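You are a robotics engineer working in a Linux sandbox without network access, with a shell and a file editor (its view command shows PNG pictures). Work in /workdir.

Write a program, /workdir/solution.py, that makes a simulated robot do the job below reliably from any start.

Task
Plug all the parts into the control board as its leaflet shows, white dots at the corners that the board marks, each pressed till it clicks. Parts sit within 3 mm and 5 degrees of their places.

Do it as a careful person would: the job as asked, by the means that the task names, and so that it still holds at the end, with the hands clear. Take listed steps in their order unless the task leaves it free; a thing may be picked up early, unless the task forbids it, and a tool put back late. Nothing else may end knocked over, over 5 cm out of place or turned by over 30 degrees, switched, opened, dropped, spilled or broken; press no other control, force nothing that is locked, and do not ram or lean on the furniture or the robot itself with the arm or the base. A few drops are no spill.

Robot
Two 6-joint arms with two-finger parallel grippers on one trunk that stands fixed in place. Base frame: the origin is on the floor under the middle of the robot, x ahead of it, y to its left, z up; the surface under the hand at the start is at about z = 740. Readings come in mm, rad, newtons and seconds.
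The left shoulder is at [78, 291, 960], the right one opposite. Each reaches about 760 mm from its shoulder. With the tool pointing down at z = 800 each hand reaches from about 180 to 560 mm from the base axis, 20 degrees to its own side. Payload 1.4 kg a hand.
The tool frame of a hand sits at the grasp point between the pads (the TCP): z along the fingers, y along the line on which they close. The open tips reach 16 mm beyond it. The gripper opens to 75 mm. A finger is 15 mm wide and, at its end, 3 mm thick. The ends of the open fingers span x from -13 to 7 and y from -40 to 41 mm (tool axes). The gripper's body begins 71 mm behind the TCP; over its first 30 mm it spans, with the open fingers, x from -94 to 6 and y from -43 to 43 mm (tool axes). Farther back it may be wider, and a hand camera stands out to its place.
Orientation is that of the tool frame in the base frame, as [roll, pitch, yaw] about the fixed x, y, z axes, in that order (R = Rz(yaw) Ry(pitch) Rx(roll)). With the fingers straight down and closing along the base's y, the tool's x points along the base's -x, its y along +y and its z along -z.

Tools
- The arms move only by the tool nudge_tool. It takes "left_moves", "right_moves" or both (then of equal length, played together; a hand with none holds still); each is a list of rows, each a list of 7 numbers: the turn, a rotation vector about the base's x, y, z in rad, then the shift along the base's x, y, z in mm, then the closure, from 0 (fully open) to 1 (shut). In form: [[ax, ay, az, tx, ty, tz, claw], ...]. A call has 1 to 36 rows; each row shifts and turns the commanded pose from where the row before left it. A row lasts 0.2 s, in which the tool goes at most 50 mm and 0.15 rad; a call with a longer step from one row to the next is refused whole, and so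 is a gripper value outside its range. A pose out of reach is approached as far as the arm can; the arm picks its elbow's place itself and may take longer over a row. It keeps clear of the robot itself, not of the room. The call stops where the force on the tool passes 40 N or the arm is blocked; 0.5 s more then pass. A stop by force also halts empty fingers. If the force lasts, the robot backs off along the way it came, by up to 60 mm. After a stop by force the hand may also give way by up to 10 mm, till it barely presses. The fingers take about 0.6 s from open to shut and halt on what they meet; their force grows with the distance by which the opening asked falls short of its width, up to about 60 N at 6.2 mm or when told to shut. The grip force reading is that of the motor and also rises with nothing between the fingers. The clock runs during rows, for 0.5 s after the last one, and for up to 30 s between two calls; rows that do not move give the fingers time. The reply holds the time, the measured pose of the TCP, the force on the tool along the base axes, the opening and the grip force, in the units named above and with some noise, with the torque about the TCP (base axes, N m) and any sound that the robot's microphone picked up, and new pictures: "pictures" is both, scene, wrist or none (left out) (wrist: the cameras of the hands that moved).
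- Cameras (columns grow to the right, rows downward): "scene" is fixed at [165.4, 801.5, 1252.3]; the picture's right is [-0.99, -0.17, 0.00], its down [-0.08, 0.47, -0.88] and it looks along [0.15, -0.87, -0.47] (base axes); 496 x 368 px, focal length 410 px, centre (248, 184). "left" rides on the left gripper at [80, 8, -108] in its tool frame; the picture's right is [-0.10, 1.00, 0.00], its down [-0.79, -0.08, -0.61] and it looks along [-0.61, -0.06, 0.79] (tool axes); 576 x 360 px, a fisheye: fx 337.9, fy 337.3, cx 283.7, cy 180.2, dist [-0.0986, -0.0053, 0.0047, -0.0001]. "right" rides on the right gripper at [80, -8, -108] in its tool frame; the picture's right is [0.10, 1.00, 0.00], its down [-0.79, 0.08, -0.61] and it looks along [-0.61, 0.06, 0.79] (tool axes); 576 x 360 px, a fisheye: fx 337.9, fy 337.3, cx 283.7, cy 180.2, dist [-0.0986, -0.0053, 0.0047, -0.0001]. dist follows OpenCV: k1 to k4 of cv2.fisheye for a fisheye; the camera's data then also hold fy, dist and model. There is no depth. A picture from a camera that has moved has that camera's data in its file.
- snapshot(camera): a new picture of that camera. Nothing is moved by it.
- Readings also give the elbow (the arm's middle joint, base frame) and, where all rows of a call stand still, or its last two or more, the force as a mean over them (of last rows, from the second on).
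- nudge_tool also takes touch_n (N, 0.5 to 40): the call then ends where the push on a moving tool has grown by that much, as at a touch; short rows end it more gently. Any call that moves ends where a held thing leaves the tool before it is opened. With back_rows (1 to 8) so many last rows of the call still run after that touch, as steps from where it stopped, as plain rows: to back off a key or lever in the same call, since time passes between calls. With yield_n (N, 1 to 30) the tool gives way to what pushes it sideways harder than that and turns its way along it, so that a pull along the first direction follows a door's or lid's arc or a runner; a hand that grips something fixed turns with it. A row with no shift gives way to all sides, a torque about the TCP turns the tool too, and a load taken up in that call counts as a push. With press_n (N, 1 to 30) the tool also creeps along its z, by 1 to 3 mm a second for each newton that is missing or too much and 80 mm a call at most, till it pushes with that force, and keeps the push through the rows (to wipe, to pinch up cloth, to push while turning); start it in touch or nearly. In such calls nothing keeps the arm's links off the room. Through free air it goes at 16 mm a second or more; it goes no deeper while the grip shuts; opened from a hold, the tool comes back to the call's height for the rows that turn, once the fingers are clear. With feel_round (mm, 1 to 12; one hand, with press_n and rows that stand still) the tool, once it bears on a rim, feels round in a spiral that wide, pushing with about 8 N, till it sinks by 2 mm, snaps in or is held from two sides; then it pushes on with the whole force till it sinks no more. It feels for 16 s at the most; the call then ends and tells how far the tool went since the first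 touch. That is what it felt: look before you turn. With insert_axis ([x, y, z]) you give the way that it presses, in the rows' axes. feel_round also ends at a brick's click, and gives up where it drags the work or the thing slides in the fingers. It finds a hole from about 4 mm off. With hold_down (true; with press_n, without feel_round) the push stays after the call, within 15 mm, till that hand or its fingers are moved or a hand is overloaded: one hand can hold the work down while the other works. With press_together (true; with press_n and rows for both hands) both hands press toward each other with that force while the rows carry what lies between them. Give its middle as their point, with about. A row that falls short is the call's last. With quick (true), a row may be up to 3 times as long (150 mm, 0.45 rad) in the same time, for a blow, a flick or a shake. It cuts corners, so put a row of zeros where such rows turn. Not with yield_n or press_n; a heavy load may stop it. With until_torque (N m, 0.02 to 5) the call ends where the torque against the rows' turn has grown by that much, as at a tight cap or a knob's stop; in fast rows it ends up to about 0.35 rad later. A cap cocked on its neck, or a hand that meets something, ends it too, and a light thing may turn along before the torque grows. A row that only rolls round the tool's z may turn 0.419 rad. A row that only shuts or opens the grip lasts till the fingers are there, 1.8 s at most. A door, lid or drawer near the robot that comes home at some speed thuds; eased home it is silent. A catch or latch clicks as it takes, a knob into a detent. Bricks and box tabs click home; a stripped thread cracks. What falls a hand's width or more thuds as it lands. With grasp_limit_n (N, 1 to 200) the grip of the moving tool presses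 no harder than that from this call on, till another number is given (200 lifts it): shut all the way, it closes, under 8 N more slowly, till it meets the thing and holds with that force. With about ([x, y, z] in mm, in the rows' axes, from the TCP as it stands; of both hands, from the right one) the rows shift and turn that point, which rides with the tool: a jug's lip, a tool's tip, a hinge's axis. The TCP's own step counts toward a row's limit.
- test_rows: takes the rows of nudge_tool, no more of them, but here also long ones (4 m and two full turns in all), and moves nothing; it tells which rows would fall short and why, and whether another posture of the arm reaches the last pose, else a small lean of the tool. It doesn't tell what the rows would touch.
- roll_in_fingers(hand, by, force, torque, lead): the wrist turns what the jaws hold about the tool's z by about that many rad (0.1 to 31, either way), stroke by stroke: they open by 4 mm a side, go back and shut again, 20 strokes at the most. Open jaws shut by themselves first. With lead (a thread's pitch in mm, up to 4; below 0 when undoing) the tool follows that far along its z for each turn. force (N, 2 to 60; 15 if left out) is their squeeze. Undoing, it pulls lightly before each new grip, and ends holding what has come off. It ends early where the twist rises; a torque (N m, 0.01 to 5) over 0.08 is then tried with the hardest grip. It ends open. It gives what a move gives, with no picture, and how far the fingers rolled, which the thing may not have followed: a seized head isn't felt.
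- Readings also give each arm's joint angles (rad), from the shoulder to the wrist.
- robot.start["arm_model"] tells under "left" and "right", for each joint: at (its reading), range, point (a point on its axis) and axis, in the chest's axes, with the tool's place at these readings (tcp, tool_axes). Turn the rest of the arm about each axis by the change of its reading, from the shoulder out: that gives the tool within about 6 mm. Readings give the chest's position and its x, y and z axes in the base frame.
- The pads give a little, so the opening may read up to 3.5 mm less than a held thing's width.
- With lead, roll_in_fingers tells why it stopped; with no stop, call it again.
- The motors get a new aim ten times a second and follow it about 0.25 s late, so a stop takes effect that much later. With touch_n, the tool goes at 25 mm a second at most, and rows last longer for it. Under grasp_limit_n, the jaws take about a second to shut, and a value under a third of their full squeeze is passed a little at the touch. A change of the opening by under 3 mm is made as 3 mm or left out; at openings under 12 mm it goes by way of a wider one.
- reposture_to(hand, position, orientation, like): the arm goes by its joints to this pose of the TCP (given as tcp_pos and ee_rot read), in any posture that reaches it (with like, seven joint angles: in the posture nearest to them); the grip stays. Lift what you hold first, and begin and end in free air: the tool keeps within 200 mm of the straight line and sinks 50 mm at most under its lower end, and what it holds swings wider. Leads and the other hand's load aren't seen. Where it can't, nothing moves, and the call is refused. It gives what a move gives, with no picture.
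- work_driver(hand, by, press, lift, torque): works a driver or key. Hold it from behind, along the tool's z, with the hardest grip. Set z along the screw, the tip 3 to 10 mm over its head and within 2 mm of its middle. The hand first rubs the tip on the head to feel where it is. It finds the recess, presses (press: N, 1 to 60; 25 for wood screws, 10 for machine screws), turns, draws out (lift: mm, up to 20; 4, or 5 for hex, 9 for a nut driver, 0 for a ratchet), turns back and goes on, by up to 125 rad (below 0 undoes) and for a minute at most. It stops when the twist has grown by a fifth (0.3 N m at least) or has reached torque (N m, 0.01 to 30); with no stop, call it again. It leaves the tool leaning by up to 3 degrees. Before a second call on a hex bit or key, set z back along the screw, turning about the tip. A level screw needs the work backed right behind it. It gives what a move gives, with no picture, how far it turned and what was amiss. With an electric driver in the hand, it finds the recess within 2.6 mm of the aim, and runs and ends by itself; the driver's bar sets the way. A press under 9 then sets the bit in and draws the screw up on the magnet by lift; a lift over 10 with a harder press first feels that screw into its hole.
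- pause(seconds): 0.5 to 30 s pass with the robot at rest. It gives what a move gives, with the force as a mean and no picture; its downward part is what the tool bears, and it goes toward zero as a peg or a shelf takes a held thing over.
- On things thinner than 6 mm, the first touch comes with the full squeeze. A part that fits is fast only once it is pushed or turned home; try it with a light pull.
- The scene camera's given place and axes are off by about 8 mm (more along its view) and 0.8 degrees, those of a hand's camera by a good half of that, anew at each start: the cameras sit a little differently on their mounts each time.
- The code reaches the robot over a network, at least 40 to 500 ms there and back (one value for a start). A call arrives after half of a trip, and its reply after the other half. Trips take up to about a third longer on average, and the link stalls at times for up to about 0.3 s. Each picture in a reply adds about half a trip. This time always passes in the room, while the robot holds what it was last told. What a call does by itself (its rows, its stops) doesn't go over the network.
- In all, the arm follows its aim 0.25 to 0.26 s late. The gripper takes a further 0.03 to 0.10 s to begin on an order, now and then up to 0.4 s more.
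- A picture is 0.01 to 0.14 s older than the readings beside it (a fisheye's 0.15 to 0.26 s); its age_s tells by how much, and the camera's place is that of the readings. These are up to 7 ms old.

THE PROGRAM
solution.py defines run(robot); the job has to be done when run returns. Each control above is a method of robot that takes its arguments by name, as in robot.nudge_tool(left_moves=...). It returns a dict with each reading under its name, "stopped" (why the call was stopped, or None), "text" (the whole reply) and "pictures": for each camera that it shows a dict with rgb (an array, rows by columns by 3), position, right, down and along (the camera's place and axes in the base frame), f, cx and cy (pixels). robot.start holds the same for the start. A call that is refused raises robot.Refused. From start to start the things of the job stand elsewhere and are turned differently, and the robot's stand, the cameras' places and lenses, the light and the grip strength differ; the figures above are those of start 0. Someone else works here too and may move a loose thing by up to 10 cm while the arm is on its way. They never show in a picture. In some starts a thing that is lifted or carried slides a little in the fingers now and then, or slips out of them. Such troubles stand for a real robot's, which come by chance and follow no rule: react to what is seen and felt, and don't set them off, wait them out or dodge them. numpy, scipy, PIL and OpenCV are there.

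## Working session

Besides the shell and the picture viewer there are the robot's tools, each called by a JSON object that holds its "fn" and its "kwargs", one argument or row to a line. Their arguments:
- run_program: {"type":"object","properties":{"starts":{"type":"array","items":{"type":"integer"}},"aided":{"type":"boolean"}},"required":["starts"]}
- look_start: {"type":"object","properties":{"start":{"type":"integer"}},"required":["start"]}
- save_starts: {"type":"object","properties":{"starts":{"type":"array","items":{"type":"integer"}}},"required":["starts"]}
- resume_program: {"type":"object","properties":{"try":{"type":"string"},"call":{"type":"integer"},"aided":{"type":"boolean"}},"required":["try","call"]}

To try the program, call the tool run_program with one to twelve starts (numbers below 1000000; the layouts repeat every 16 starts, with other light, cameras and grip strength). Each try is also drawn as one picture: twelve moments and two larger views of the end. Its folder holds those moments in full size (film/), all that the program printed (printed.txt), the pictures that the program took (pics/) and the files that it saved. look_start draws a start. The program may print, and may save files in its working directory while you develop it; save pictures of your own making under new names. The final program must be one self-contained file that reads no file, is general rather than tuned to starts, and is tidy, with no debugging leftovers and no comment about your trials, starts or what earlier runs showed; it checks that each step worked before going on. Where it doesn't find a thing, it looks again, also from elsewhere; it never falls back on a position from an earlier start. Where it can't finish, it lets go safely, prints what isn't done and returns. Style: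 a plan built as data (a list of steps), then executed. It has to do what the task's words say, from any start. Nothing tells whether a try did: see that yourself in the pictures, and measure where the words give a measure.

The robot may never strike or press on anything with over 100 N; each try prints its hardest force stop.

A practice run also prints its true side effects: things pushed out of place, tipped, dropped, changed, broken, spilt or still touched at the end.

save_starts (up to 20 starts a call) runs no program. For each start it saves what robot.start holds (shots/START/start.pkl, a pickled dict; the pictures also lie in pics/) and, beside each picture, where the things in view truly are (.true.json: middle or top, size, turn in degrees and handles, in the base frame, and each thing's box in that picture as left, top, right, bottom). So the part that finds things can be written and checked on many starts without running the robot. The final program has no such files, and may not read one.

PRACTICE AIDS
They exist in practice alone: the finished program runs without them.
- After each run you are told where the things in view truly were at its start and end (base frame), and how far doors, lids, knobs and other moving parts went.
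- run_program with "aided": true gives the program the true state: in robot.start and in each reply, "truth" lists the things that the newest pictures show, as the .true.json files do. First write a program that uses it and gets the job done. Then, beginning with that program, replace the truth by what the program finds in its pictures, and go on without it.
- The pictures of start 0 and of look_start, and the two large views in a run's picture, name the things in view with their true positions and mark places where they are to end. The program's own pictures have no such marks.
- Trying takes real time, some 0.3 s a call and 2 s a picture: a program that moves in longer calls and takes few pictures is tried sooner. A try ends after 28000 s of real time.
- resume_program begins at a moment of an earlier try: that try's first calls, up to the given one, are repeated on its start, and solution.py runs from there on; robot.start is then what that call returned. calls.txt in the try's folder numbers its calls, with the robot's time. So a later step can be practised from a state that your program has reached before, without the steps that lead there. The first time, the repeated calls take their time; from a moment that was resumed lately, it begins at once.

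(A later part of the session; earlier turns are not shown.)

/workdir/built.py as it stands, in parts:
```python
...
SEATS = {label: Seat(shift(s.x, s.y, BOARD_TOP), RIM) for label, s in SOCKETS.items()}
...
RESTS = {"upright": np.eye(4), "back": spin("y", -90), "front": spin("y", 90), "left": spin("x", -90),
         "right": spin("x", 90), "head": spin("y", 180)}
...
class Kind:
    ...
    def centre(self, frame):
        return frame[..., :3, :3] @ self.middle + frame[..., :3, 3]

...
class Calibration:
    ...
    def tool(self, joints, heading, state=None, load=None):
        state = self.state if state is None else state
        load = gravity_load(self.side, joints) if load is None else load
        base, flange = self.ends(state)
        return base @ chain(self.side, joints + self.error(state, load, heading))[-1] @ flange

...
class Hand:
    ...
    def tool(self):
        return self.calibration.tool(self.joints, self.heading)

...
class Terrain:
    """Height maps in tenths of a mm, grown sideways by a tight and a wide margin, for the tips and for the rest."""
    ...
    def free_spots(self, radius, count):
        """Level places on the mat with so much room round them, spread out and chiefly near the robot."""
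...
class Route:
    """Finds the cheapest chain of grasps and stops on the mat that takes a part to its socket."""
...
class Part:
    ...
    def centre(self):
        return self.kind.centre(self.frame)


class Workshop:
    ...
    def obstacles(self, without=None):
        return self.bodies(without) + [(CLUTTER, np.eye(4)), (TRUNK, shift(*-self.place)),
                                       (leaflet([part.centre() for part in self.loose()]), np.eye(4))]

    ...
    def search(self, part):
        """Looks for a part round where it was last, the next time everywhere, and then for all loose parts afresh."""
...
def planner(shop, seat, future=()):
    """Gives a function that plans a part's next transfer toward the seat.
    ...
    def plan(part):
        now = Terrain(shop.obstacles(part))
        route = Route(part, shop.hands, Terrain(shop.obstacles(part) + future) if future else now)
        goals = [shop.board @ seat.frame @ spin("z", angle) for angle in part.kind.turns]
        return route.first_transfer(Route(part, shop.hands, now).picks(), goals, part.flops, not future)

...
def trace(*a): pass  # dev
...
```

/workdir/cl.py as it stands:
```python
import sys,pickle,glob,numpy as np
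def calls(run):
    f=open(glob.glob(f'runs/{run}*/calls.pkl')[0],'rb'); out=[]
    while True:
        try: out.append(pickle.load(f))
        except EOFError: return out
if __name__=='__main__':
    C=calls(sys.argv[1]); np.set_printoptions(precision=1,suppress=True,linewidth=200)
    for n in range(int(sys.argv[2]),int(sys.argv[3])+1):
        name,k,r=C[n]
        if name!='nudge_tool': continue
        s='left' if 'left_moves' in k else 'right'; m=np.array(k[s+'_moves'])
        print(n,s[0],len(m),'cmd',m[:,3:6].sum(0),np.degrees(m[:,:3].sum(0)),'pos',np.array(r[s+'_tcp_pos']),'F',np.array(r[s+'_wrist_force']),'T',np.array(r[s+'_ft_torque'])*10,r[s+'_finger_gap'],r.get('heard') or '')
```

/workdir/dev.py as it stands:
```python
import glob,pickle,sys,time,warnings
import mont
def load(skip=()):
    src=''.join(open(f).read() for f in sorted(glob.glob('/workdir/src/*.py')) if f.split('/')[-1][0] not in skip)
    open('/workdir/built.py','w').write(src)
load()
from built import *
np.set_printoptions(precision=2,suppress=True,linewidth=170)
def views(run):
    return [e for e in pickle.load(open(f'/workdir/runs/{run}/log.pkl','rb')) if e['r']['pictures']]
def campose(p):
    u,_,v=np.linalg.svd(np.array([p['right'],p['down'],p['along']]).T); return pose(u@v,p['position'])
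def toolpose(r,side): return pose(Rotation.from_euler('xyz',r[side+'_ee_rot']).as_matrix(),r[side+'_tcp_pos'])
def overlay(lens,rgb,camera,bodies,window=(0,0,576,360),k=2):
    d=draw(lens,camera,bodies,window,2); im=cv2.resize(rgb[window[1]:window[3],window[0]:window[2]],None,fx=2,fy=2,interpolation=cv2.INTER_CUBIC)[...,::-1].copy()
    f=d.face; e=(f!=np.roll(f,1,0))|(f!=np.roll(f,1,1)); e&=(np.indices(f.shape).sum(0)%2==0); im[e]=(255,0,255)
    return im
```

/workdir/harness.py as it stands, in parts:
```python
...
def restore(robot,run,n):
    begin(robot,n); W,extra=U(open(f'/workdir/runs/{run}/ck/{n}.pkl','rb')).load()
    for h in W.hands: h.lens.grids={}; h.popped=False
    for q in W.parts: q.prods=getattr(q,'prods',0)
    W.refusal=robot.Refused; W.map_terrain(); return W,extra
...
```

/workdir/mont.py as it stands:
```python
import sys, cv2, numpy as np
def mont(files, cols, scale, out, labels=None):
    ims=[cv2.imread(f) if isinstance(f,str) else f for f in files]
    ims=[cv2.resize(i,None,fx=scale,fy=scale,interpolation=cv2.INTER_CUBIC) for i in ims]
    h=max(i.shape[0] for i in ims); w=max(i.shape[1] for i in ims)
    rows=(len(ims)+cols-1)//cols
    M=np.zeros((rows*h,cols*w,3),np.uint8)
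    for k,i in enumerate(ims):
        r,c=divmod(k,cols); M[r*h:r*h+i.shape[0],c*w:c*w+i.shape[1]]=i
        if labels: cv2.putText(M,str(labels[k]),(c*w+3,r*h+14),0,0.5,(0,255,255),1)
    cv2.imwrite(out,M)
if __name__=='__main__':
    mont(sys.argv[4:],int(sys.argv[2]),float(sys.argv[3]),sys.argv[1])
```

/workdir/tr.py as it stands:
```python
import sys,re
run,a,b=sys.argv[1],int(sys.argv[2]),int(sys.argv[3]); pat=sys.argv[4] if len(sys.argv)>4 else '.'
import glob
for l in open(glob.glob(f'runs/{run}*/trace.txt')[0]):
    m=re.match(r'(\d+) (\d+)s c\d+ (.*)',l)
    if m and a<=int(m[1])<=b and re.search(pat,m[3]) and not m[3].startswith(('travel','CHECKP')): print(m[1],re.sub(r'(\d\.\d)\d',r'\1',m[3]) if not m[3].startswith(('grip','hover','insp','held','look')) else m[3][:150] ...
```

```bash
cd /workdir; cat src/g_hand.py
```

```text
# ---------------------------------------------------------------- the hand's shape

FINGER_FRONT, FINGER_TIP = 6.4, 15.7
FINGER_SECTIONS = np.array([  # z, x of the sloping edge, y of the pad, y of the back
    (FINGER_TIP, -5.3, 0.3, 2.7), (-13.4, -28, 0.8, 7.5), (-38, -53, 2, 17.7), (-54, -90, 2.7, 24.3),
    (-66, -94, 3, 25)])
FINGER_OUTLINE = np.array([(6.4, 22.2, -48.7), (6.6, 7.5, -13.4), (6.4, 2.75, 14.7), (5.2, 0.65, 15.7),
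                           (-5.3, 0.25, 14.6), (-19.3, 0.1, -3), (-35.9, 1.3, -21.4), (-45.7, 1.95, -31.8)])
WIDEST = 75.0


def finger_shape(sign):
    rings = [[(x, sign * y, z) for x in (FINGER_FRONT, edge) for y in (pad, back)]
             for z, edge, pad, back in FINGER_SECTIONS]
    return Shape([hull("black", a + b) for a, b in zip(rings, rings[1:])]
                 + [("black", (-94, 9), sorted((-45 * sign, 27 * sign)), (-100, -56))])


FINGERS = {sign: finger_shape(sign) for sign in (1, -1)}


def finger_bodies(tool, gap):
    return [(shape, tool @ shift(y=sign * gap / 2)) for sign, shape in FINGERS.items()]


def nominal_mount(side):
    return shift(80, 8 * SIDE[side], -108) @ spin("z", 5.7 * SIDE[side]) @ spin("y", -37.6) @ spin("z", 90)


def outline_distance(rgb):
    """Signed distance from the outline of dark things, on a grid of quarter pixels."""
    grey = cv2.resize(blur(rgb.astype(np.float32).mean(2), 0.7), None, fx=4, fy=4, interpolation=cv2.INTER_CUBIC)
    low, high = cv2.erode(grey, np.ones((41, 41))), cv2.dilate(grey, np.ones((41, 41)))
    dark = np.where(high - low > 45, grey < (high + low) / 2, grey < 85).astype(np.uint8)
    return blur(cv2.distanceTransform(1 - dark, cv2.DIST_L2, 5) - cv2.distanceTransform(dark, cv2.DIST_L2, 5), 1.5) / 4


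def fit_mount(side, lens, views):
    """The camera's pose on the hand, from (picture, gap) views of the fingers before a light wall.

    Also gives the misfit in pixels.
    """
    outline = np.concatenate([np.linspace(a, b, count + 2)[1:-1] for a, b, count in
                              zip(FINGER_OUTLINE, FINGER_OUTLINE[1:], (14, 8, 2, 4, 7, 7, 5))])
    fields = [(outline_distance(rgb), np.concatenate([(outline + (0, gap / 2, 0)) * (1, sign, 1) for sign in FINGERS]))
              for rgb, gap in views]

    def mount(twist):
        return moved(nominal_mount(side), twist * np.repeat([DEG, 1], 3))

    def distances(twist, shifts):
        return np.concatenate([
            map_coordinates(field, (lens.project(carry(inverse(mount(twist)), points - shifts)) * 4 + 1.5).T[::-1],
                            order=1, mode="nearest") for field, points in fields])

    def misfit(twist):
        return np.r_[distances(twist, 0), twist * np.repeat([0.4, 0.04], 3)]

    shifts = np.array(list(itertools.product(range(-12, 13, 2), repeat=3)))
    order = np.argsort(np.abs(distances(np.zeros(6), shifts[:, None])).clip(0, 5).mean(0))
    fits = [least_squares(misfit, np.r_[0, 0, 0, start] + 0.01, loss="cauchy", f_scale=1) for start in shifts[order[:4]]]
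    twist = least_squares(misfit, min(fits, key=lambda fit: fit.cost).x, loss="soft_l1", f_scale=0.3).x
    return mount(twist), np.percentile(np.abs(misfit(twist)), 80)


# ---------------------------------------------------------------- where the hand truly is

LINK_MASSES = ((1, 1.4, (0, 0, 130)), (2, 1.0, (-50, 0, 120)), (3, 0.85, (0, 0, 60)), (5, 0.9, (0, 0, 70)))


def gravity_load(side, joints):
    """The torque of the arm's weight on each joint, as a share of the usual one."""
    frames, torques = chain(side, joints), np.zeros(6)
    for link, mass, centre in LINK_MASSES:
        for j in range(link + 1):
            lever = carry(frames[link], centre) - frames[j][:3, 3]
            torques[j] += frames[j][:3, :3] @ JOINT_AXES[j] @ (-lever[1], lever[0], 0) * mass / 100
    return torques / (1, 5, 4, 1, 1, 1)


class Calibration:
    """A Kalman filter that learns from pictures how a hand's true pose follows from its readings."""

    OFFSET, SAG, PLAY, LOCAL, STAND, FLANGE = (slice(6 * k, 6 * k + 6) for k in range(6))
    LOCAL_SPREAD = np.array([0.08, 0.1, 0.1, 0.2, 0.2, 0.2]) * DEG

    def __init__(self, side, bench_place):
        self.side = side
        self.stand = pose(None, SHOULDER[side] - bench_place)
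        self.state, self.pictures = np.zeros(36), 0
        self.state[self.PLAY] = -0.08 * DEG
        self.spread = np.diag(np.r_[np.array([1.5, 1.5, 1.5, 5, 2.5, 2.5]) * DEG, [0.5 * DEG] * 6, [0.1 * DEG] * 6,
                                    self.LOCAL_SPREAD, [DEG] * 3, 60, 60, 5, [0.5 * DEG] * 3, [1.5] * 3] ** 2)

    def ends(self, state):
        """The base frame in the bench frame, and the true tool frame in the nominal one."""
        return (moved(self.stand, state[self.STAND]) @ pose(None, -SHOULDER[self.side]),
                moved(np.eye(4), state[self.FLANGE]))

    def bench_place(self):
        return inverse(self.ends(self.state)[0])[:3, 3]

    def shoulder(self):
        return self.stand[:3, 3] + self.state[self.STAND][3:]

    def error(self, state, load, heading):
        return state[self.OFFSET] + state[self.SAG] * load + state[self.PLAY] * heading + state[self.LOCAL]

    def tool(self, joints, heading, state=None, load=None):
        state = self.state if state is None else state
        load = gravity_load(self.side, joints) if load is None else load
        base, flange = self.ends(state)
        return base @ chain(self.side, joints + self.error(state, load, heading))[-1] @ flange

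    def true_joints(self, tools):
        base, flange = self.ends(self.state)
        return joints_for(self.side, inverse(base) @ tools @ inverse(flange))

    def readings(self, tool, heading):
        joints = self.true_joints(tool)
        return joints - self.error(self.state, gravity_load(self.side, joints - self.state[self.OFFSET]), heading)

    def travel(self, angle):
        """What a picture told about one posture holds less the farther the arm has moved since."""
        kept = np.ones(36)
        kept[self.LOCAL] = np.exp(-0.03 - angle / 0.6)
        self.state *= kept
        self.spread *= np.outer(kept, kept)
        self.spread[self.LOCAL, self.LOCAL] += np.diag(self.LOCAL_SPREAD ** 2 * (1 - kept[self.LOCAL] ** 2))

    def linearise(self, joints, heading, mount, state):
        load = gravity_load(self.side, joints)
        camera = self.tool(joints, heading, state, load) @ mount
        slopes = [twist_between(camera, self.tool(joints, heading, state + step, load) @ mount) * 1e4
                  for step in np.eye(36) * 1e-4]
        return camera, np.array(slopes).T

    def learn(self, joints, heading, mount, seen, information):
        noise = np.linalg.inv(information + 1e-6 * np.eye(6)) + np.diag(np.repeat([0.03 * DEG, 0.15], 3) ** 2)
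        state = self.state
        for _ in range(2):
            camera, slopes = self.linearise(joints, heading, mount, state)
            surprise = twist_between(camera, seen) + slopes @ (state - self.state)
            excess = surprise @ np.linalg.solve(slopes @ self.spread @ slopes.T + noise, surprise) / 20
            spread = self.spread.copy()
            spread[self.LOCAL, self.LOCAL] += np.diag(self.LOCAL_SPREAD ** 2) * max(excess - 1, 0) * 4
            gain = spread @ slopes.T @ np.linalg.inv(slopes @ spread @ slopes.T + noise)
            state = self.state + gain @ surprise
        self.state, self.spread = state, spread - gain @ slopes @ spread
        self.spread, self.pictures = (self.spread + self.spread.T) / 2, self.pictures + 1


# ---------------------------------------------------------------- moving a hand

SCATTER = np.array([0.1, 0.16, 0.2, 0.18, 0.13, 0.14]) * DEG
JOINT_SETS = np.array(list(itertools.product((0, 1), repeat=6)))
USUAL_BENCH = np.array([480, 0, 748.0])


class Servo:
    """A Kalman filter that learns where an arm's command stands and by how much each joint trails it."""

    COMMAND, LOCAL = slice(0, 6), slice(6, 12)
    LOCAL_SPREAD = np.array([0.1, 0.13, 0.17, 0.17, 0.1, 0.12]) * DEG
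    TERMS = np.array([  # mean and spread, in degrees, of: offset, sag under load, friction, friction under load
        ((0, 0, -0.3, -0.1, 0, 0), (0.1, 0.2, 0.25, 0.15, 0.1, 0.2)),
        ((0, -0.13, 0.2, -0.15, -0.7, 0), (0, 0.12, 0.2, 0.12, 0.5, 0)),
        ((0.23, 0.32, 0.6, 0.48, 0.52, 0.52), (0.07, 0.15, 0.15, 0.1, 0.06, 0.07)),
        ((0, 0.44, 0.03, 0.25, 0.4, 0), (0, 0.08, 0.08, 0.08, 0.3, 0))]) * DEG

    def __init__(self, side, joints):
        self.side, self.state = side, np.r_[np.zeros(12), self.TERMS[:, 0].ravel()]
        self.spread = np.diag(np.r_[np.zeros(6), self.LOCAL_SPREAD, self.TERMS[:, 1].ravel()] ** 2)
        self.restart(joints, 0.2 * DEG)

    def slopes(self):
        """How the commanded joints change as the command turns about its own axes and shifts along the base's."""
        joints = joints_for(self.side, self.command)
        return np.linalg.solve(jacobian(self.side, joints, np.zeros(3)),
                               np.block([[self.command[:3, :3], np.zeros((3, 3))], [np.zeros((3, 3)), np.eye(3)]]))

    def restart(self, joints, spread):
        """The robot has set the command anew, to about these joints."""
        self.command = chain(self.side, joints)[-1]
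        self.spread[self.COMMAND], self.spread[:, self.COMMAND] = 0, 0
        self.spread[self.COMMAND, self.COMMAND] = np.linalg.inv(self.slopes().T @ self.slopes()) * spread ** 2

    def terms(self, joints, heading):
        load = gravity_load(self.side, joints)
        return np.hstack([np.diag(term * np.ones(6)) for term in (0, 1, 1, load, heading, heading * np.abs(load))])

    def lead(self, joints, heading=0):
        return self.terms(joints, heading) @ self.state

    def travel(self, angles):
        """What was learned about the friction at one place holds less the farther a joint has turned since."""
        kept = np.ones(len(self.state))
        kept[self.LOCAL] = np.exp(-np.abs(angles) / (4 * DEG))
        self.state *= kept
        self.spread *= np.outer(kept, kept)
        self.spread[self.LOCAL, self.LOCAL] += np.diag(self.LOCAL_SPREAD ** 2 * (1 - kept[self.LOCAL] ** 2))

    def learn(self, start, joints, heading):
        """Learns from joints that came to rest in free air. heading is 0 for those that were to stay at the start."""
        heading = np.where((heading == 0) & (np.abs(joints - start) > 0.15 * DEG), np.sign(joints - start), heading)
        slopes = self.terms(joints, heading)
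        surprise = joints_for(self.side, self.command) - joints - slopes @ self.state
        stuck = np.abs(joints - start) < 0.1 * DEG
        used = (heading != 0) & ~(stuck & (surprise * heading < 0))
        self.spread[self.LOCAL, self.LOCAL] += np.diag((used & stuck) * surprise ** 2)
        slopes[:, self.COMMAND] = -self.slopes()
        slopes, surprise = slopes[used], surprise[used]
        expected = slopes @ self.spread @ slopes.T + np.diag(SCATTER[used] ** 2)
        expected += np.diag(np.maximum(surprise ** 2 / 6 - expected.diagonal(), 0))
        gain = self.spread @ slopes.T @ np.linalg.inv(expected)
        self.state, self.spread = self.state + gain @ surprise, self.spread - gain @ expected @ gain.T
        self.command = shift(*self.state[3:6]) @ self.command @ pose(turn(self.state[:3]))
        self.state[self.COMMAND] = 0


class Hand:
    """One arm. Its command is kept ahead of the joints by what their friction swallows."""

    def __init__(self, robot, side):
        self.robot, self.side, self.other = robot, side, None
        self.lens = Lens(robot.start["pictures"][side])
        self.mount = nominal_mount(side)
        self.read(robot.start)
        self.calibration, self.servo, self.heading = Calibration(side, USUAL_BENCH), Servo(side, self.joints), np.zeros(6)
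        self.closure, self.parked, self.clicked, self.popped = 0.0, False, False, False
        self.load, self.first_grip, self.held_gap = None, None, 0.0

    def read(self, reply):
        self.reply = reply
        self.joints = joints_for(self.side, pose(Rotation.from_euler("xyz", reply[self.side + "_ee_rot"]).as_matrix(),
                                                 reply[self.side + "_tcp_pos"]))
        self.gap = reply[self.side + "_finger_gap"]

    def tool(self):
        return self.calibration.tool(self.joints, self.heading)

    def readings(self, tool):
        return self.calibration.readings(tool, self.heading)

    def rows(self, commands):
        tools = [self.servo.command, *chain(self.side, commands)[-1]]
        return {self.side + "_moves": [[*map(float, twist_between(a, b)), float(self.closure)]
                                       for a, b in zip(tools, tools[1:])]}

    def call(self, commands, **options):
        """One call that leads the joints' command through these values. False if it was stopped or cut short."""
        before = self.joints
        self.read(self.robot.nudge_tool(**self.rows(commands), **options))
        self.calibration.travel(np.linalg.norm(self.joints - before))
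        self.servo.travel(self.joints - before)
        heard = str(self.reply.get("heard"))
        self.clicked = self.clicked and "pop" not in heard or heard.rfind("snap") > heard.rfind("pop")
        self.popped |= "pop" in heard
        if "pop" in heard or "thud" in heard: trace("HEARD", heard)  # dev
        self.servo.command = chain(self.side, commands[-1])[-1]
        cut_short = "out of reach" in self.reply["text"]
        if cut_short:
            trace("CLIPPED")  # dev
            self.lose_track()
        if self.reply["stopped"]:
            self.servo.restart(self.joints + np.clip((commands[-1] - self.joints) / 8, -0.6 * DEG, 0.6 * DEG), 0.6 * DEG)
            self.other.read(self.reply)
            self.other.servo.restart(self.other.joints, 0.2 * DEG)
        return not (self.reply["stopped"] or cut_short)

    def lose_track(self):
        """The command is not where it was thought to be: takes it to be near the joints.

        Rows do not move an arm that was pushed past a joint's end, so such an arm is first lifted back into range.
        """
        if slack(self.joints) < -0.02:
            joints = joints_for(self.side, shift(z=40) @ chain(self.side, self.joints)[-1])
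            tool = chain(self.side, np.clip(joints, JOINT_LOW + 0.06, JOINT_HIGH - 0.06))[-1]
            self.read(self.robot.reposture_to(hand=self.side, position=tool[:3, 3].tolist(),
                                              orientation=Rotation.from_matrix(tool[:3, :3]).as_euler("xyz").tolist()))
        self.servo.restart(self.joints + self.servo.lead(self.joints, self.heading), 1.5 * DEG)

    def commanded(self):
        return joints_for(self.side, self.servo.command)

    def command(self, corners, rest, **options):
        """Goes through the joint commands, one row to each where the rows' limits allow, and rests for some rows."""
        commands = []
        for start, end in zip([self.commanded(), *corners], corners):
            for count in itertools.count(1):
                tools = chain(self.side, np.linspace(start, end, count + 1))[-1]
                if (np.array([apart(a, b) for a, b in zip(tools, tools[1:])]) < (45, 8.3)).all():
                    break
            commands += list(np.linspace(start, end, count + 1)[1:])
        commands += [corners[-1]] * rest
        while len(commands) > 36:
            if not self.call(commands[:30]):
                return False
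            commands = commands[30:]
        return self.call(commands, **options)

    def follow(self, path, rest=2, touching=False, **options):
        """Runs through joint readings. Unless it may end in touch, it learns from where the joints come to rest."""
        corners, first, moving = [], self.joints, np.zeros(6, bool)
        for last, joints in zip([first, *path], path):
            stepping = np.abs(joints - last) > 0.02 * DEG
            self.heading, moving = np.where(stepping, np.sign(joints - last), self.heading), moving | stepping
            corners.append(joints + self.servo.lead(joints, moving * self.heading))
        if not self.command(corners, rest, **options):
            return False
        trace("miss", self.side[0], touching, rest, (self.joints - path[-1]) / DEG, (path[-1] - first) / DEG)  # dev
        if rest and not touching and not self.joints[2] < min(STRETCHED, first[2] - 0.1):
            self.servo.learn(first, self.joints, moving * self.heading)
        return True

    def line(self, tool, step):
        """Joint readings along the straight line to the pose, about so many mm apart."""
        start = self.tool()
        twist = twist_between(start, tool)
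        shares = np.linspace(0, 1, int(np.linalg.norm(twist * np.repeat([100, 1], 3)) / step) + 2)[1:]
        return [self.within_reach(moved(start, twist * share)) for share in shares]

    def glide(self, tool, step, **options):
        return self.follow(self.line(tool, step), **options)

    def within_reach(self, tool):
        """Joint readings for the pose, drawn in toward the shoulder if it is too far out."""
        shoulder = self.calibration.shoulder()
        for share in np.arange(0, 0.5, 0.005):
            joints = self.readings(shift(*share * (shoulder - tool[:3, 3])[:2]) @ tool)
            if joints[2] > JOINT_LOW[2] + 0.04:
                return np.clip(joints, JOINT_LOW + 0.02, JOINT_HIGH - 0.02)
        return self.joints

    def aim(self, tool, point):
        """Joint readings that bring a point of the tool frame to where that pose has it.

        Joints stick and slip, so those whose help is worth less than their scatter stay as they are.
        """
        target = self.within_reach(tool)
        slopes = jacobian(self.side, target, point) * np.array([45, 45, 45, 1, 1, 0.6])[:, None]
        miss = slopes @ (target - self.joints)
        steps = np.linalg.pinv(slopes * JOINT_SETS[:, None], 1e-6) @ miss
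        scatter = SCATTER * JOINT_SETS * np.where(np.abs(steps) > 0.6 * DEG, 0.7, 1.1)
        scatter[:, 2] *= np.interp(target[2] - STRETCHED, (0, 0.25), (3, 1))
        costs = ((steps @ slopes.T - miss) ** 2).sum(1) + scatter ** 2 @ (slopes ** 2).sum(0)
        return self.joints + steps[costs.argmin()]

    def approach(self, tool, point, rows, **options):
        """A short, exact move."""
        return self.follow(np.linspace(self.joints, self.aim(tool, point), rows + 1)[1:], **options)

    def pushing(self, joints, point, force):
        """The command that aims at the joint readings and presses down there, at a point of the tool frame."""
        return joints + self.servo.lead(joints) + deflection(
            self.side, joints + self.calibration.state[Calibration.OFFSET], point, force)

    def can_push(self, point, force):
        command = self.pushing(self.joints, point, force)
        return slack(command) > 0.01 and "fall short" not in self.robot.test_rows(**self.rows([command]))["text"]

    def push(self, joints, point, forces, **options):
        return self.command([self.pushing(joints, point, force) for force in forces], 2, **options)

    def open_to(self, gap, rows=4, **options):
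        self.closure = float(np.clip(1 - gap / WIDEST, 0, 1))
        self.call([self.commanded()] * rows, **options)

    def picture(self):
        return self.reply["pictures"][self.side]["rgb"]

    def view(self, bodies):
        return View(self.shots()[0], self.tool() @ self.mount, bodies)

    def shots(self):
        """The newest picture without the fingers, and without the load as well."""
        load = [(self.load.kind.shape, self.load.grip)] if self.load else []
        drawing = draw(self.lens, self.mount, finger_bodies(np.eye(4), self.gap) + load, (0, 0, *self.lens.size), 1)
        body = drawing.body[drawing.face]
        inside = self.lens.grid(1)[0][..., 2] > 0.5
        fingers, held = np.uint8((body == 0) | (body == 1)), np.uint8(body == 2)
        clear = inside & (cv2.dilate(fingers, np.ones((4, 4))) == 0)
        return [Shot(self.lens, self.picture(), mask) for mask in (clear, clear & (cv2.dilate(held, np.ones((13, 13))) == 0))]
```

```bash
cd /workdir; for r in runs/032_* runs/034_* runs/042_* runs/027_*; do echo -n "$r: "; grep "^heard" $r/replies.txt | sed 's/heard: //' | sort | uniq -c | tr '\n' ';'; echo; done; cat fp.py | head -30; ls *.py | tr '\n' ' '
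```

```text
runs/032_start48:      15 snap;
runs/032_start51:      15 snap;
runs/032_start54:      15 snap;
runs/032_start58:      15 snap;
runs/032_start59:      15 snap;
runs/034_start72:      15 snap;
runs/034_start73:       9 snap;      1 thud, thud, thud;
runs/034_start76:      15 snap;
runs/034_start77:      15 snap;
runs/034_start78:       2 pop;     15 snap;
runs/042_start67:       1 pop;     15 snap;
runs/042_start70:       1 snap;
runs/042_start74:      15 snap;
runs/042_start75:      15 snap;
runs/042_start79:      15 snap;
runs/027_start19:      15 snap;
runs/027_start22:      15 snap;
runs/027_start25:      15 snap;
runs/027_start26:       2 snap;
runs/027_start27:       8 snap;
import sys,glob
for run in sys.argv[1:]:
  for f in sorted(glob.glob(f'runs/{run}*/trace.txt')):
    rep=open(f.replace('trace','replies')).read().split('\n#')
    for l in open(f):
        w=l.replace('[',' ').replace(']',' ').split()
        if len(w)<4: continue
        t=w[3]
        if t=='PLAN':
            k=1 if w[5] in('fuse','terminal') else 0; n0=int(w[0])
            line=f'{f[9:17]} {w[0]:>3} {w[4][:3]}{w[5][0]*k} {w[5+k][0]} {w[8+k]} p{float(w[9+k]):.0f} sk{w[11+k]} at({float(w[-3]):.0f},{float(w[-2]):.0f},{float(w[-1]):.0f})'; ds=[]
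        if t=='hover': line+=f' h{w[4]},{w[5]}'
        if t=='down': ds.append('('+','.join(w[4:7])+')')
        if t=='closed': ds.append(f'gap {w[4]}/{w[5]}')
        if t=='TROUBLE' and 'fingers did' in l: print(line,' '.join(ds[:1]+ds[1:][-2:]),'CLIP'*any('out of reach' in r for r in rep[n0:int(w[0])]))
ba1.py base0.py bm.py bm2.py built.py built_old.py cache.py cl.py data.py dev.py e1.py e10.py e11.py e12.py e13.py e14.py e2.py e3.py e4.py e5.py e6.py e7.py e8.py e9.py ed.py ev.py fg.py fg2.py final.py final_033.py fitlib.py foc.py fp.py full_solution.py geo.py harness.py ins.py kin.py kin0.py km.py km2.py make.py mont.py pd.py plot.py pm.py pm2.py reg.py s2.py s4.py sh2.py sh3.py sh4.py show.py solution.py survey_solution.py sweep.py t.py t10.py t11.py t12.py t13.py t14.py t15.py t16.py t17.py t18.py t19.py t2.py t20.py t21.py t22.py t23.py t24.py t25.py t26.py t27.py t28.py t29.py t29b.py t3.py t30.py t31.py t32.py t33.py t34.py t35.py t36.py t37.py t38.py t39.py t4.py t40.py t41.py t42.py t43.py t44.py t45.py t5.py t6.py t7.py t8.py t9.py tr.py truth.py 
```

```bash
cd /workdir; python3 tr.py 042_start75 160 200 | grep -v " miss " | cut -c1-170;  python3 tr.py 042_start75 340 440 "PLAN|above|entered|leaned|pressed|after|lifted|TROUBLE|DONE|grip" | cut -c1-150
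```

```text
160 after [0.4 0.1 0.3 -0.4 2.8 1.2]
162 DONE plug the regulator into 5 V
164 look left 0.71 [0.69 0.26] [0.05 -0.22 0.92]
164 inspect receiver 0.35 0.81 [0.36 1.39] True
164 PLAN receiver left True 2.2 y 40.0 40.0 0 [-4.5 0.0 27.2] [112.7 69.5 10.1]
165 look left 0.71 [0.09 0.09] [0.03 -0.08 0.75]
165 hover 0.41 0.87 [-0.00 -0.01 -0.33 -0.04 0.11 0.01]
166 down [-1.5 0.5 -2.1]
167 down [1.5 1.0 -0.6]
168 down [-0.6 0.5 -0.3]
169 closed 18.8 20.0
169 look left 0.75 [1.01 0.20] [0.06 0.40 0.41]
169 held True 0.71 0.88 [0.07 -0.16 -0.56 1.40 -0.02 0.11]
170 lifted 35.0 32.7 -2.2
171 STOPPED stopped in row 9 (left hand): the held thing left the tool; the commanded pose is now the measured one
171 TROUBLE the left arm was stopped on its way
174 look right 0.83 [1.12 0.09] [-0.01 -0.10 0.10]
174 inspect receiver -0.38 0.57 [2.25 10.15] False
174 SEARCH receiver 1
175 look right 0.81 [1.34 0.16] [-0.03 -0.02 0.93]
176 look right 0.83 [1.22 0.10] [0.06 -0.08 0.73]
177 look right 0.80 [0.46 0.18] [0.12 -0.08 0.60]
177 gone green terminal [-146.4 -125.9 7.6]
177 found receiver [0.2 [42.2 -41.1 28.0] [0.0 0.0 1.0]]
177 found green terminal [0.5 [-151.6 -96.5 8.2] [1.0 -0.0 0.0]]
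178 look right 0.82 [1.99 0.11] [0.04 -0.07 -0.10]
178 inspect receiver 0.28 0.82 [0.63 2.22] True
178 PLAN receiver left True 1.9 x 45.0 45.0 0 [0.0 8.1 18.2] [42.4 -41.6 27.7]
180 look left 0.69 [0.93 0.29] [0.17 -0.86 0.34]
180 hover 0.17 0.82 [0.02 0.00 0.72 -0.45 -0.43 0.11]
181 down [0.4 1.0 -0.7]
182 closed 29.0 30.0
182 look left 0.63 [1.53 0.19] [0.20 -1.43 0.08]
182 held True 0.75 0.89 [0.18 -0.07 -0.18 -0.17 -1.80 0.13]
183 lifted 35.0 34.2 -1.9
184 look left 0.74 [1.60 0.19] [-0.04 -0.31 0.56]
184 grip 0 [0.91 0.91 0.91 0.91] [111.00 111.00 113.00 153.00 178.00] 0.00 [0.20 0.20 0.20 -0.10 0.10 -0.00]
184 boardfit 0.7
186 above [0 0] [0.3 -0.4 -0.3 -0.3 -0.7 11.8]
187 entered [0.3 -0.2 0.0 0.3 -0.9 7.6]
188 leaned [0.5 -0.2 0.0 0.1 -0.2 7.1]
190 pressed 14 4.2 False [-0.1 -0.3 10.9]
192 STOPPED stopped in row 4 (left hand): the arm was blocked; the commanded pose is now the measured one
192 pressed 21 0.5 False [-0.5 1.4 0.9]
193 after [0.1 -0.4 -0.1 1.1 -1.7 10.4]
194 lifted 22 24.0 -2.0
195 look left 0.74 [1.28 0.25] [0.03 -0.35 0.54]
195 grip 0 [0.88 0.88 0.89 0.87] [133.00 131.00 133.00 141.00 193.00] 0.00 [0.10 -0.10 0.10 -0.00 0.10 -0.00]
195 boardfit 0.7
198 above [0 0] [-1.1 0.2 -0.0 0.0 0.5 10.4]
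199 entered [-1.1 0.2 -0.0 0.9 -0.1 2.4]
200 leaned [-0.2 -0.0 0.1 0.6 0.3 0.7]
340 entered [-0.0 0.1 -0.2 -0.3 -0.6 5.0]
341 leaned [-0.1 0.4 -0.2 -1.9 -0.3 0.6]
343 pressed 14 10.5 False [2.5 -1.3 14.7]
345 pressed 21 13.7 True [-0.7 -0.6 18.9]
346 after [-0.1 0.1 -0.2 -1.5 -1.4 0.4]
348 DONE plug the orange terminal into POWER
350 PLAN green terminal right False 5.9 y 50.0 -40.0 0 [13.4 0.0 21.3] [-129.8 105.9 7.5]
357 lifted 35.0 32.2 -1.8
358 grip 0 [0.81 0.80 0.82 0.81] [50.00 50.00 50.00 51.00 78.00] 0.00 [-0.20 -0.20 0.10 -0.10 0.10 -0.00]
365 PLAN green terminal left True 1.6 x -25.0 -25.0 0 [2.9 2.6 27.6] [-124.2 -1.2 11.2]
369 lifted 35.0 33.9 -1.1
370 grip 0 [0.38 0.39 0.46 0.50] [134.00 133.00 124.00 122.00 151.00] 0.00 [-0.10 0.00 0.10 -0.00 0.00 -0.00]
370 TROUBLE the part did not click home
371 lifted 35.0 33.7 -1.7
372 grip 0 [0.58 0.65 0.65 0.58] [65.00 63.00 63.00 65.00 83.00] 0.00 [0.10 0.30 0.00 0.20 -0.00 0.00]
376 PLAN green terminal left True 1.6 y 20.0 20.0 0 [-1.6 0.0 28.2] [-137.5 210.5 11.2]
383 lifted 35.0 34.5 -0.7
384 grip 0 [0.75 0.77 0.80 0.78] [68.00 65.00 65.00 94.00 121.00] -0.10 [-0.10 0.00 0.00 0.00 0.00 0.00]
385 above [0 0] [-0.1 0.0 -0.0 0.6 0.8 12.3]
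386 entered [-0.1 0.0 -0.2 1.7 0.4 6.4]
387 leaned [0.0 0.1 -0.0 -0.2 0.7 0.7]
389 pressed 14 9.7 False [1.3 -0.2 11.3]
391 pressed 21 12.4 True [-0.9 0.8 18.2]
392 after [0.0 0.1 -0.1 0.0 0.4 -0.0]
394 DONE plug the green terminal into MOTOR A
396 PLAN green terminal right False 6.5 y 45.0 -45.0 0 [14.2 0.0 26.8] [-152.4 -93.8 7.5]
402 lifted 35.0 33.6 -1.7
403 grip 0 [0.81 0.81 0.82 0.81] [42.00 42.00 41.00 43.00 82.00] -0.10 [-0.10 0.20 0.20 0.10 0.00 0.00]
410 PLAN green terminal left True 2.0 x -25.0 -25.0 0 [2.9 2.6 27.6] [-123.2 -1.9 11.2]
415 lifted 35.0 32.9 -1.1
416 grip 0 [0.35 0.35 0.46 0.43] [146.00 146.00 141.00 150.00 166.00] 0.00 [0.00 0.00 0.00 0.00 -0.00 -0.00]
416 TROUBLE the part did not click home
417 lifted 35.0 33.0 -1.2
418 grip 0 [0.56 0.59 0.60 0.59] [60.00 60.00 60.00 60.00 83.00] 0.00 [-0.00 0.10 0.00 0.10 -0.00 0.00]
422 PLAN green terminal left True 1.8 y 30.0 30.0 0 [-3.2 0.0 27.9] [-144.6 136.2 11.2]
426 lifted 35.0 33.3 -1.4
427 grip 0 [0.77 0.83 0.82 0.86] [71.00 64.00 92.00 76.00 106.00] 0.00 [-0.10 0.20 0.20 0.10 -0.10 0.10]
430 above [0 0] [-0.6 0.3 0.3 -0.1 0.7 11.8]
431 entered [-0.7 0.1 -0.0 1.7 -0.6 7.4]
432 leaned [-0.6 0.1 -0.0 0.8 -0.4 7.2]
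434 pressed 14 3.4 False [2.2 -1.8 13.4]
436 pressed 21 6.9 False [0.1 -1.1 18.8]
437 after [-0.6 -0.0 0.1 1.8 0.2 8.3]
438 lifted 22 19.9 -2.2
439 grip 0 [0.74 0.78 0.78 0.83] [74.00 68.00 74.00 78.00 99.00] 0.00 [0.10 0.20 0.00 -0.00 -0.00 -0.20]
440 above [0 0] [-0.1 0.0 0.0 0.0 0.5 10.8]
```

```bash
cd /workdir; for r in runs/0[1-4]*; do if grep -q "heard.*pop" $r/replies.txt 2>/dev/null; then echo == $r; grep -i "heard\|^#" $r/replies.txt | grep -B1 "heard" | grep -v "^--" | paste - - | awk '{printf "%s%s ", $1, $NF}'; echo; fi; done
```

```text
== runs/020_start17
#31snap #84snap #120snap #139snap #170snap #202snap #230snap #327snap #328pop #329snap #398snap #426snap #482snap #511snap #555snap #602snap #618snap 
== runs/023_start29
#37snap #78snap #117snap #135snap #154snap #205pop #215snap #270snap #309snap #347snap #390snap #420snap #464snap #503snap #545snap #629snap 
== runs/034_start78
#36pop #52pop #78snap #107snap #147snap #186snap #204snap #222snap #252snap #296snap #326snap #355snap #392snap #432snap #461snap #492snap #510snap 
== runs/039_start73
#296pop #303snap 
== runs/041_start73
#296pop #304snap #347snap 
== runs/042_start67
#71snap #102pop #136snap #186snap #204snap #229snap #255snap #290snap #329snap #357snap #425snap #468snap #494snap #524snap #552snap #591snap 
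```

```bash
cd /workdir; python3 tr.py 034_start78 20 82 "PLAN|above|entered|leaned|pressed|after|lifted|pulled|TROUBLE|DONE|STOPPED|held|put" | cut -c1-150; python3 cl.py 034_start78 33 38 | cut -c1-200;  python3 cl.py 034_start78 50 54 | cut -c1-200; python3 tr.py 023_start29 190 218 "PLAN|above|entered|leaned|pressed|after|lifted|pulled|TROUBLE|DONE|STOPPED|held|put" | cut -c1-150; python3 cl.py 023_start29 203 207 | cut -c1-200;  python3 cl.py 039_start73 293 298 | cut -c1-200
```

```text
20 DONE find the board and the parts
20 DONE bring forward the parts that lie behind the board
21 PLAN processor right True 2.6 x -15.0 -15.0 0 [0.0 -1.6 27.0] [110.4 19.4 9.4]
25 held True 0.69 0.83 [-0.11 -0.00 0.33 0.11 -0.64 0.01]
28 above [0 0] [0.0 0.0 -0.0 -0.6 0.6 11.4]
29 entered [0.1 0.6 -0.0 -1.5 1.0 4.4]
30 leaned [-0.8 0.3 -0.1 -1.2 -1.7 3.4]
32 pressed 14 -3.1 False [1.1 0.8 11.0]
34 pressed 21 -5.6 False [1.4 1.7 16.2]
36 pressed 27 -8.3 False [-0.2 0.6 23.7]
38 pressed 32 -12.2 False [0.1 0.5 26.7]
40 pressed 32 -13.1 False [-0.3 0.1 28.8]
41 after [-1.1 0.1 0.1 -1.3 -0.2 -1.8]
42 pulled [-0.8 -0.2 0.1 0.3 1.0 18.3]
44 above [0 0] [-0.1 0.1 0.0 -0.8 -0.3 10.9]
45 entered [-0.2 0.5 0.0 -0.7 -0.3 3.3]
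46 leaned [-0.7 0.2 -0.1 -0.5 -2.2 1.0]
48 pressed 14 -3.5 False [0.6 1.2 8.8]
50 pressed 21 -6.0 False [0.9 0.4 15.7]
52 pressed 27 -8.8 False [0.0 0.8 23.3]
54 pressed 32 -12.3 False [0.7 0.9 27.2]
56 pressed 32 -13.4 False [-0.5 0.4 29.6]
57 after [-1.0 0.1 0.0 -0.6 -0.8 -2.3]
58 pulled [-0.7 -0.1 0.0 1.6 0.1 18.1]
58 TROUBLE the part did not click home
61 put [0.2 0.2 0.0 -2.0 1.2 -1.1]
64 PLAN processor right True 2.0 y -0.0 -0.0 0 [0.0 0.0 26.9] [-143.0 -233.0 9.4]
68 held True 0.66 0.69 [-0.09 0.03 -0.09 0.03 0.11 0.02]
72 above [0 0] [-0.2 -0.1 -0.0 0.1 -0.8 10.1]
73 entered [-0.2 0.2 0.0 0.4 -0.2 2.5]
74 leaned [-0.1 -0.1 0.0 1.3 -0.5 0.9]
76 pressed 14 -1.2 False [-1.8 -1.9 10.5]
78 pressed 21 -3.6 True [-1.3 0.2 16.5]
79 after [-0.2 -0.0 -0.0 0.9 -0.2 0.0]
81 DONE plug the processor into CPU
34 r 4 cmd [-16.4 -12.1 -22.5] [-4.5  3.   0.4] pos [ 418.4 -159.6  796.5] F [ 1.4  1.7 16.2] T [1.  0.1 0.1] 17.9 
36 r 4 cmd [-14.6  -9.5 -15. ] [-3.3  2.5  0.4] pos [ 416.3 -160.8  793.7] F [-0.2  0.6 23.7] T [ 0.9 -0.2  0. ] 17.9 pop
38 r 4 cmd [-12.5  -9.2 -11.4] [-2.8  2.   0.2] pos [ 414.6 -161.   789.6] F [ 0.1  0.5 26.7] T [ 1.1 -0.2 -0.2] 17.9 
50 r 4 cmd [-16.6 -12.3 -20.8] [-4.4  3.1  0.3] pos [ 418.7 -160.3  796.5] F [ 0.9  0.4 15.7] T [0.6 0.8 0.2] 17.9 
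52 r 4 cmd [-14.5  -9.9 -15. ] [-3.5  2.6  0.3] pos [ 416.5 -160.6  793.6] F [ 0.   0.8 23.3] T [-2.1  0.  -0.1] 17.9 pop
54 r 4 cmd [-12.8  -8.5 -11.6] [-2.8  2.1  0.3] pos [ 414.5 -160.3  789.9] F [ 0.7  0.9 27.2] T [-2.6  0.1 -0.1] 17.9 
190 above [0 0] [0.5 0.3 -0.3 0.5 -0.1 10.0]
191 entered [0.4 0.3 -0.3 0.4 -0.8 6.3]
192 leaned [0.1 0.1 -0.1 1.0 -1.3 5.4]
194 pressed 14 2.2 False [0.3 -0.1 10.8]
196 pressed 21 -1.2 False [0.3 1.0 16.1]
198 pressed 27 -6.9 False [0.4 1.0 23.8]
200 pressed 32 -8.8 False [0.2 2.1 30.3]
202 pressed 32 -10.8 False [-0.9 -1.2 29.2]
203 after [0.4 -0.2 -0.3 1.6 -1.9 -0.6]
204 pulled [0.3 -0.1 -0.3 0.7 -2.3 2.2]
209 above [0 0] [0.0 -0.4 0.2 -0.6 0.8 11.5]
210 entered [-0.2 -0.3 0.2 -0.8 0.9 6.4]
211 leaned [-0.1 -0.4 0.1 0.3 0.2 6.0]
213 pressed 14 2.0 False [1.4 1.8 11.1]
215 pressed 21 -4.7 True [1.0 1.0 17.4]
216 after [0.0 -0.5 0.3 -1.2 2.0 -0.1]
218 DONE plug the relay into K1
203 r 6 cmd [20.3 32.8 88.1] [ 8.3 -2.9 -0.1] pos [414.5 -19.1 792.8] F [1.1 0.2 3.6] T [-0.5 -0.3  0. ] 22.0 
204 r 4 cmd [ 6.6  4.7 47.2] [ 1.8 -2.1  0. ] pos [413.4 -19.8 796.9] F [-0.9 -0.4 -9.5] T [ 0.9 -0.1  0.1] 22.0 
205 r 8 cmd [-11.5  -3.4 -26.1] [-2.8  2.9  0. ] pos [409.8 -20.8 806.8] F [1.7 1.  0.4] T [-0.4  0.5  0.2] 22.0 pop
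206 r 4 cmd [  1.4  -1.7 -11.6] [0.7 0.8 0.5] pos [412.5 -19.2 803. ] F [0.8 0.9 1.1] T [-0.1  0.1 -0.2] 22.0 
207 r 4 cmd [ 9.4  4.4 25.8] [ 1.1 -3.4 -1.3] pos [414.1 -18.5 807.4] F [ 3.7  2.5 -1.2] T [-0.1  0.5  0.6] 22.0 Traceback (most recent call last):
  File "/workdir/cl.py", line 10, in <module>
    name,k,r=C[n]
             ~^^^
IndexError: list index out of range
```

```bash
cd /workdir; cat > t46.py <<'E'
import sys,harness,built,time
from harness import *
class Rb: start={}; Refused=Exception
import os; os.makedirs('/tmp/x',exist_ok=True); os.chdir('/tmp/x')
W,left=restore(Rb(),sys.argv[1],int(sys.argv[2]))
print('place',W.place)
name,label=sys.argv[3],sys.argv[4]
orig=Route.with_stops
def ws(s,start,finish,own,faces):
    r=orig(s,start,finish,own,faces); print('  faces',len(faces),'start',start.min(),'finish',finish.min(),'total',r[0], None if r[2] is None else (r[2][2,:3].round(1),r[2][:2,3].round())); return r
Route.with_stops=ws
for q in W.parts:
    if q.kind.name==name and q.seat is None:
        print(q.centre(),q.frame[2,:3]); t=planner(W,SEATS[label])(q)
        T=Terrain(W.obstacles(q)); print('spots',[tuple(s) for s in np.array(T.free_spots(np.linalg.norm(q.kind.high-q.kind.low)/2+3,12)).tolist()])
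        print(t and (t.hand.side,t.final,t.cost,t.pick_cost,t.grasp.tool[:3,1].round(1)))
E
python3 t46.py 042_start70 94 driver "DRV A"
```

```text
place [520.21778223 -19.26240806 742.6869722 ]
[-109.38019508  205.63755196    8.52136321] [0.99987519 0.00831185 0.01343543]
  faces 2 start 0.0 finish 2.4985378 total inf None
  faces 5 start 0.0 finish 2.4985378 total 10.338728 (array([ 0., -1.,  0.]), array([-128.,  -64.]))
spots [(-115, 5), (-125, -75), (-115, 50), (-110, 105), (-140, 140), (-150, -115), (-145, 260), (-120, 205), (-145, -265), (-55, -220), (120, 0), (-65, 205)]
('left', False, np.float32(10.338728), np.float32(0.0), array([0., 0., 1.]))
[-188.76333418  140.55274896    4.70527899] [ 0.87161515  0.48202562 -0.08909734]
  faces 2 start 0.0 finish 2.4985378 total 11.696236 (array([1., 0., 0.]), array([-105.,   10.]))
spots [(-115, 5), (-125, -75), (-115, 50), (-110, 105), (-145, 135), (-150, -115), (-145, 260), (-145, -265), (-55, -220), (120, 0), (-65, 205), (115, -135)]
('left', False, np.float32(11.696236), np.float32(0.0), array([0., 1., 0.]))
```

```bash
cd /workdir; cat > t47.py <<'E'
import glob,pickle,re,collections,numpy as np
from dev import *
out=collections.defaultdict(list)
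for r in sorted(glob.glob('runs/032_*')+glob.glob('runs/034_*')+glob.glob('runs/042_*')+glob.glob('runs/027_*')):
    last=None; cnt=0
    for l in open(r+'/trace.txt'):
        w=l.split()
        if len(w)<4: continue
        if w[3]=='PLAN': m=re.search(r'PLAN (.*?) (left|right) (True|False)',l); plan=m.group(1),m.group(3); last=None
        if w[3]=='put' and plan[1]=='False': last=plan[0]
        if w[3]=='TROUBLE': plan=(plan[0],'True') ; last=None
        if w[3]=='inspect' and last and last in l:
            f=glob.glob(f'{r}/keep/{int(w[0]):04d}_inspect.pkl')
            a=re.search(r'\[(\S+) (\S+)\] (\w+)',l)
            if f and not ('start70' in r and int(w[0])>120):
                d=pickle.load(open(f[0],'rb')); cam=d['tool']@d['mount']
                ps=[(k,fr) for k,fr,g,s in d['parts'] if k==last and fr is not None and not s]
                ray=cam[:3,:3]@(0,-np.sin(.27),np.cos(.27))
                k,fr=max(ps,key=lambda p:(p[1][:3,3]-cam[:3,3])@ray/np.linalg.norm(p[1][:3,3]-cam[:3,3]))
                face=max(RESTS,key=lambda f:RESTS[f][2,:3]@fr[2,:3]); tilt=np.degrees(np.arccos(np.clip(RESTS[face][2,:3]@fr[2,:3],-1,1)))
                out[last.split()[-1],face].append(f'{float(a.group(2)):.0f}/{tilt:.0f}')
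            last=None
for k in sorted(out): print(k,len(out[k]),' '.join(out[k][:24]))
E
python3 t47.py
```

```text
('driver', 'back') 23 3/0 2/0 2/0 0/0 0/0 1/0 1/0 2/0 1/0 0/0 0/0 2/0 1/0 0/0 0/0 0/0 0/0 1/0 1/0 1/0 1/0 1/0 1/0
('driver', 'left') 20 0/0 1/0 17/16 15/32 32/32 1/0 1/0 0/0 1/0 2/0 0/0 3/0 0/0 17/17 20/20 27/27 22/21 28/28 1/0 2/0
('driver', 'right') 8 1/0 1/0 1/0 1/0 2/0 1/0 0/0 1/0
('driver', 'upright') 19 0/0 0/0 0/0 1/0 1/0 0/0 2/0 1/0 0/0 1/0 1/0 0/0 2/0 0/0 1/0 1/0 0/0 1/0 1/0
('fuse', 'back') 33 1/0 0/0 1/0 3/0 0/0 1/0 0/0 1/0 0/0 0/0 1/0 0/0 1/0 1/0 2/0 0/0 0/0 0/0 1/0 1/0 0/0 0/0 0/0 0/0
('fuse', 'front') 2 0/0 1/0
('fuse', 'left') 6 1/0 1/0 0/0 1/0 1/0 0/0
('fuse', 'right') 8 1/0 2/0 6/0 1/0 2/0 0/0 1/0 3/0
('fuse', 'upright') 5 0/0 0/0 0/0 0/0 0/0
('processor', 'upright') 4 0/0 1/0 0/0 0/0
('receiver', 'upright') 5 1/0 0/0 0/0 0/0 0/0
('regulator', 'back') 3 3/0 179/0 1/0
('regulator', 'left') 1 1/0
('regulator', 'upright') 4 1/0 0/0 1/0 0/0
('relay', 'back') 19 1/0 0/0 0/0 0/0 0/0 0/0 0/0 1/0 0/0 1/0 1/0 0/0 0/0 0/0 0/0 1/0 0/0 0/0 1/0
('relay', 'front') 2 2/0 0/0
('relay', 'upright') 14 0/0 2/0 0/0 0/0 1/0 1/0 1/0 1/0 0/0 1/0 0/0 1/0 0/0 0/0
('terminal', 'back') 38 1/0 169/0 0/0 1/0 1/0 0/0 0/0 1/0 15/0 0/0 0/0 0/0 17/0 22/0 0/0 0/0 0/0 0/0 0/0 0/0 1/0 1/0 0/0 1/0
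('terminal', 'front') 4 90/0 90/0 1/0 90/0
('terminal', 'upright') 68 1/0 1/0 0/0 2/0 6/0 3/0 1/0 0/0 0/0 3/0 1/0 0/0 10/10 1/0 0/0 2/0 1/0 1/0 1/0 1/0 1/0 1/0 0/0 2/0
```

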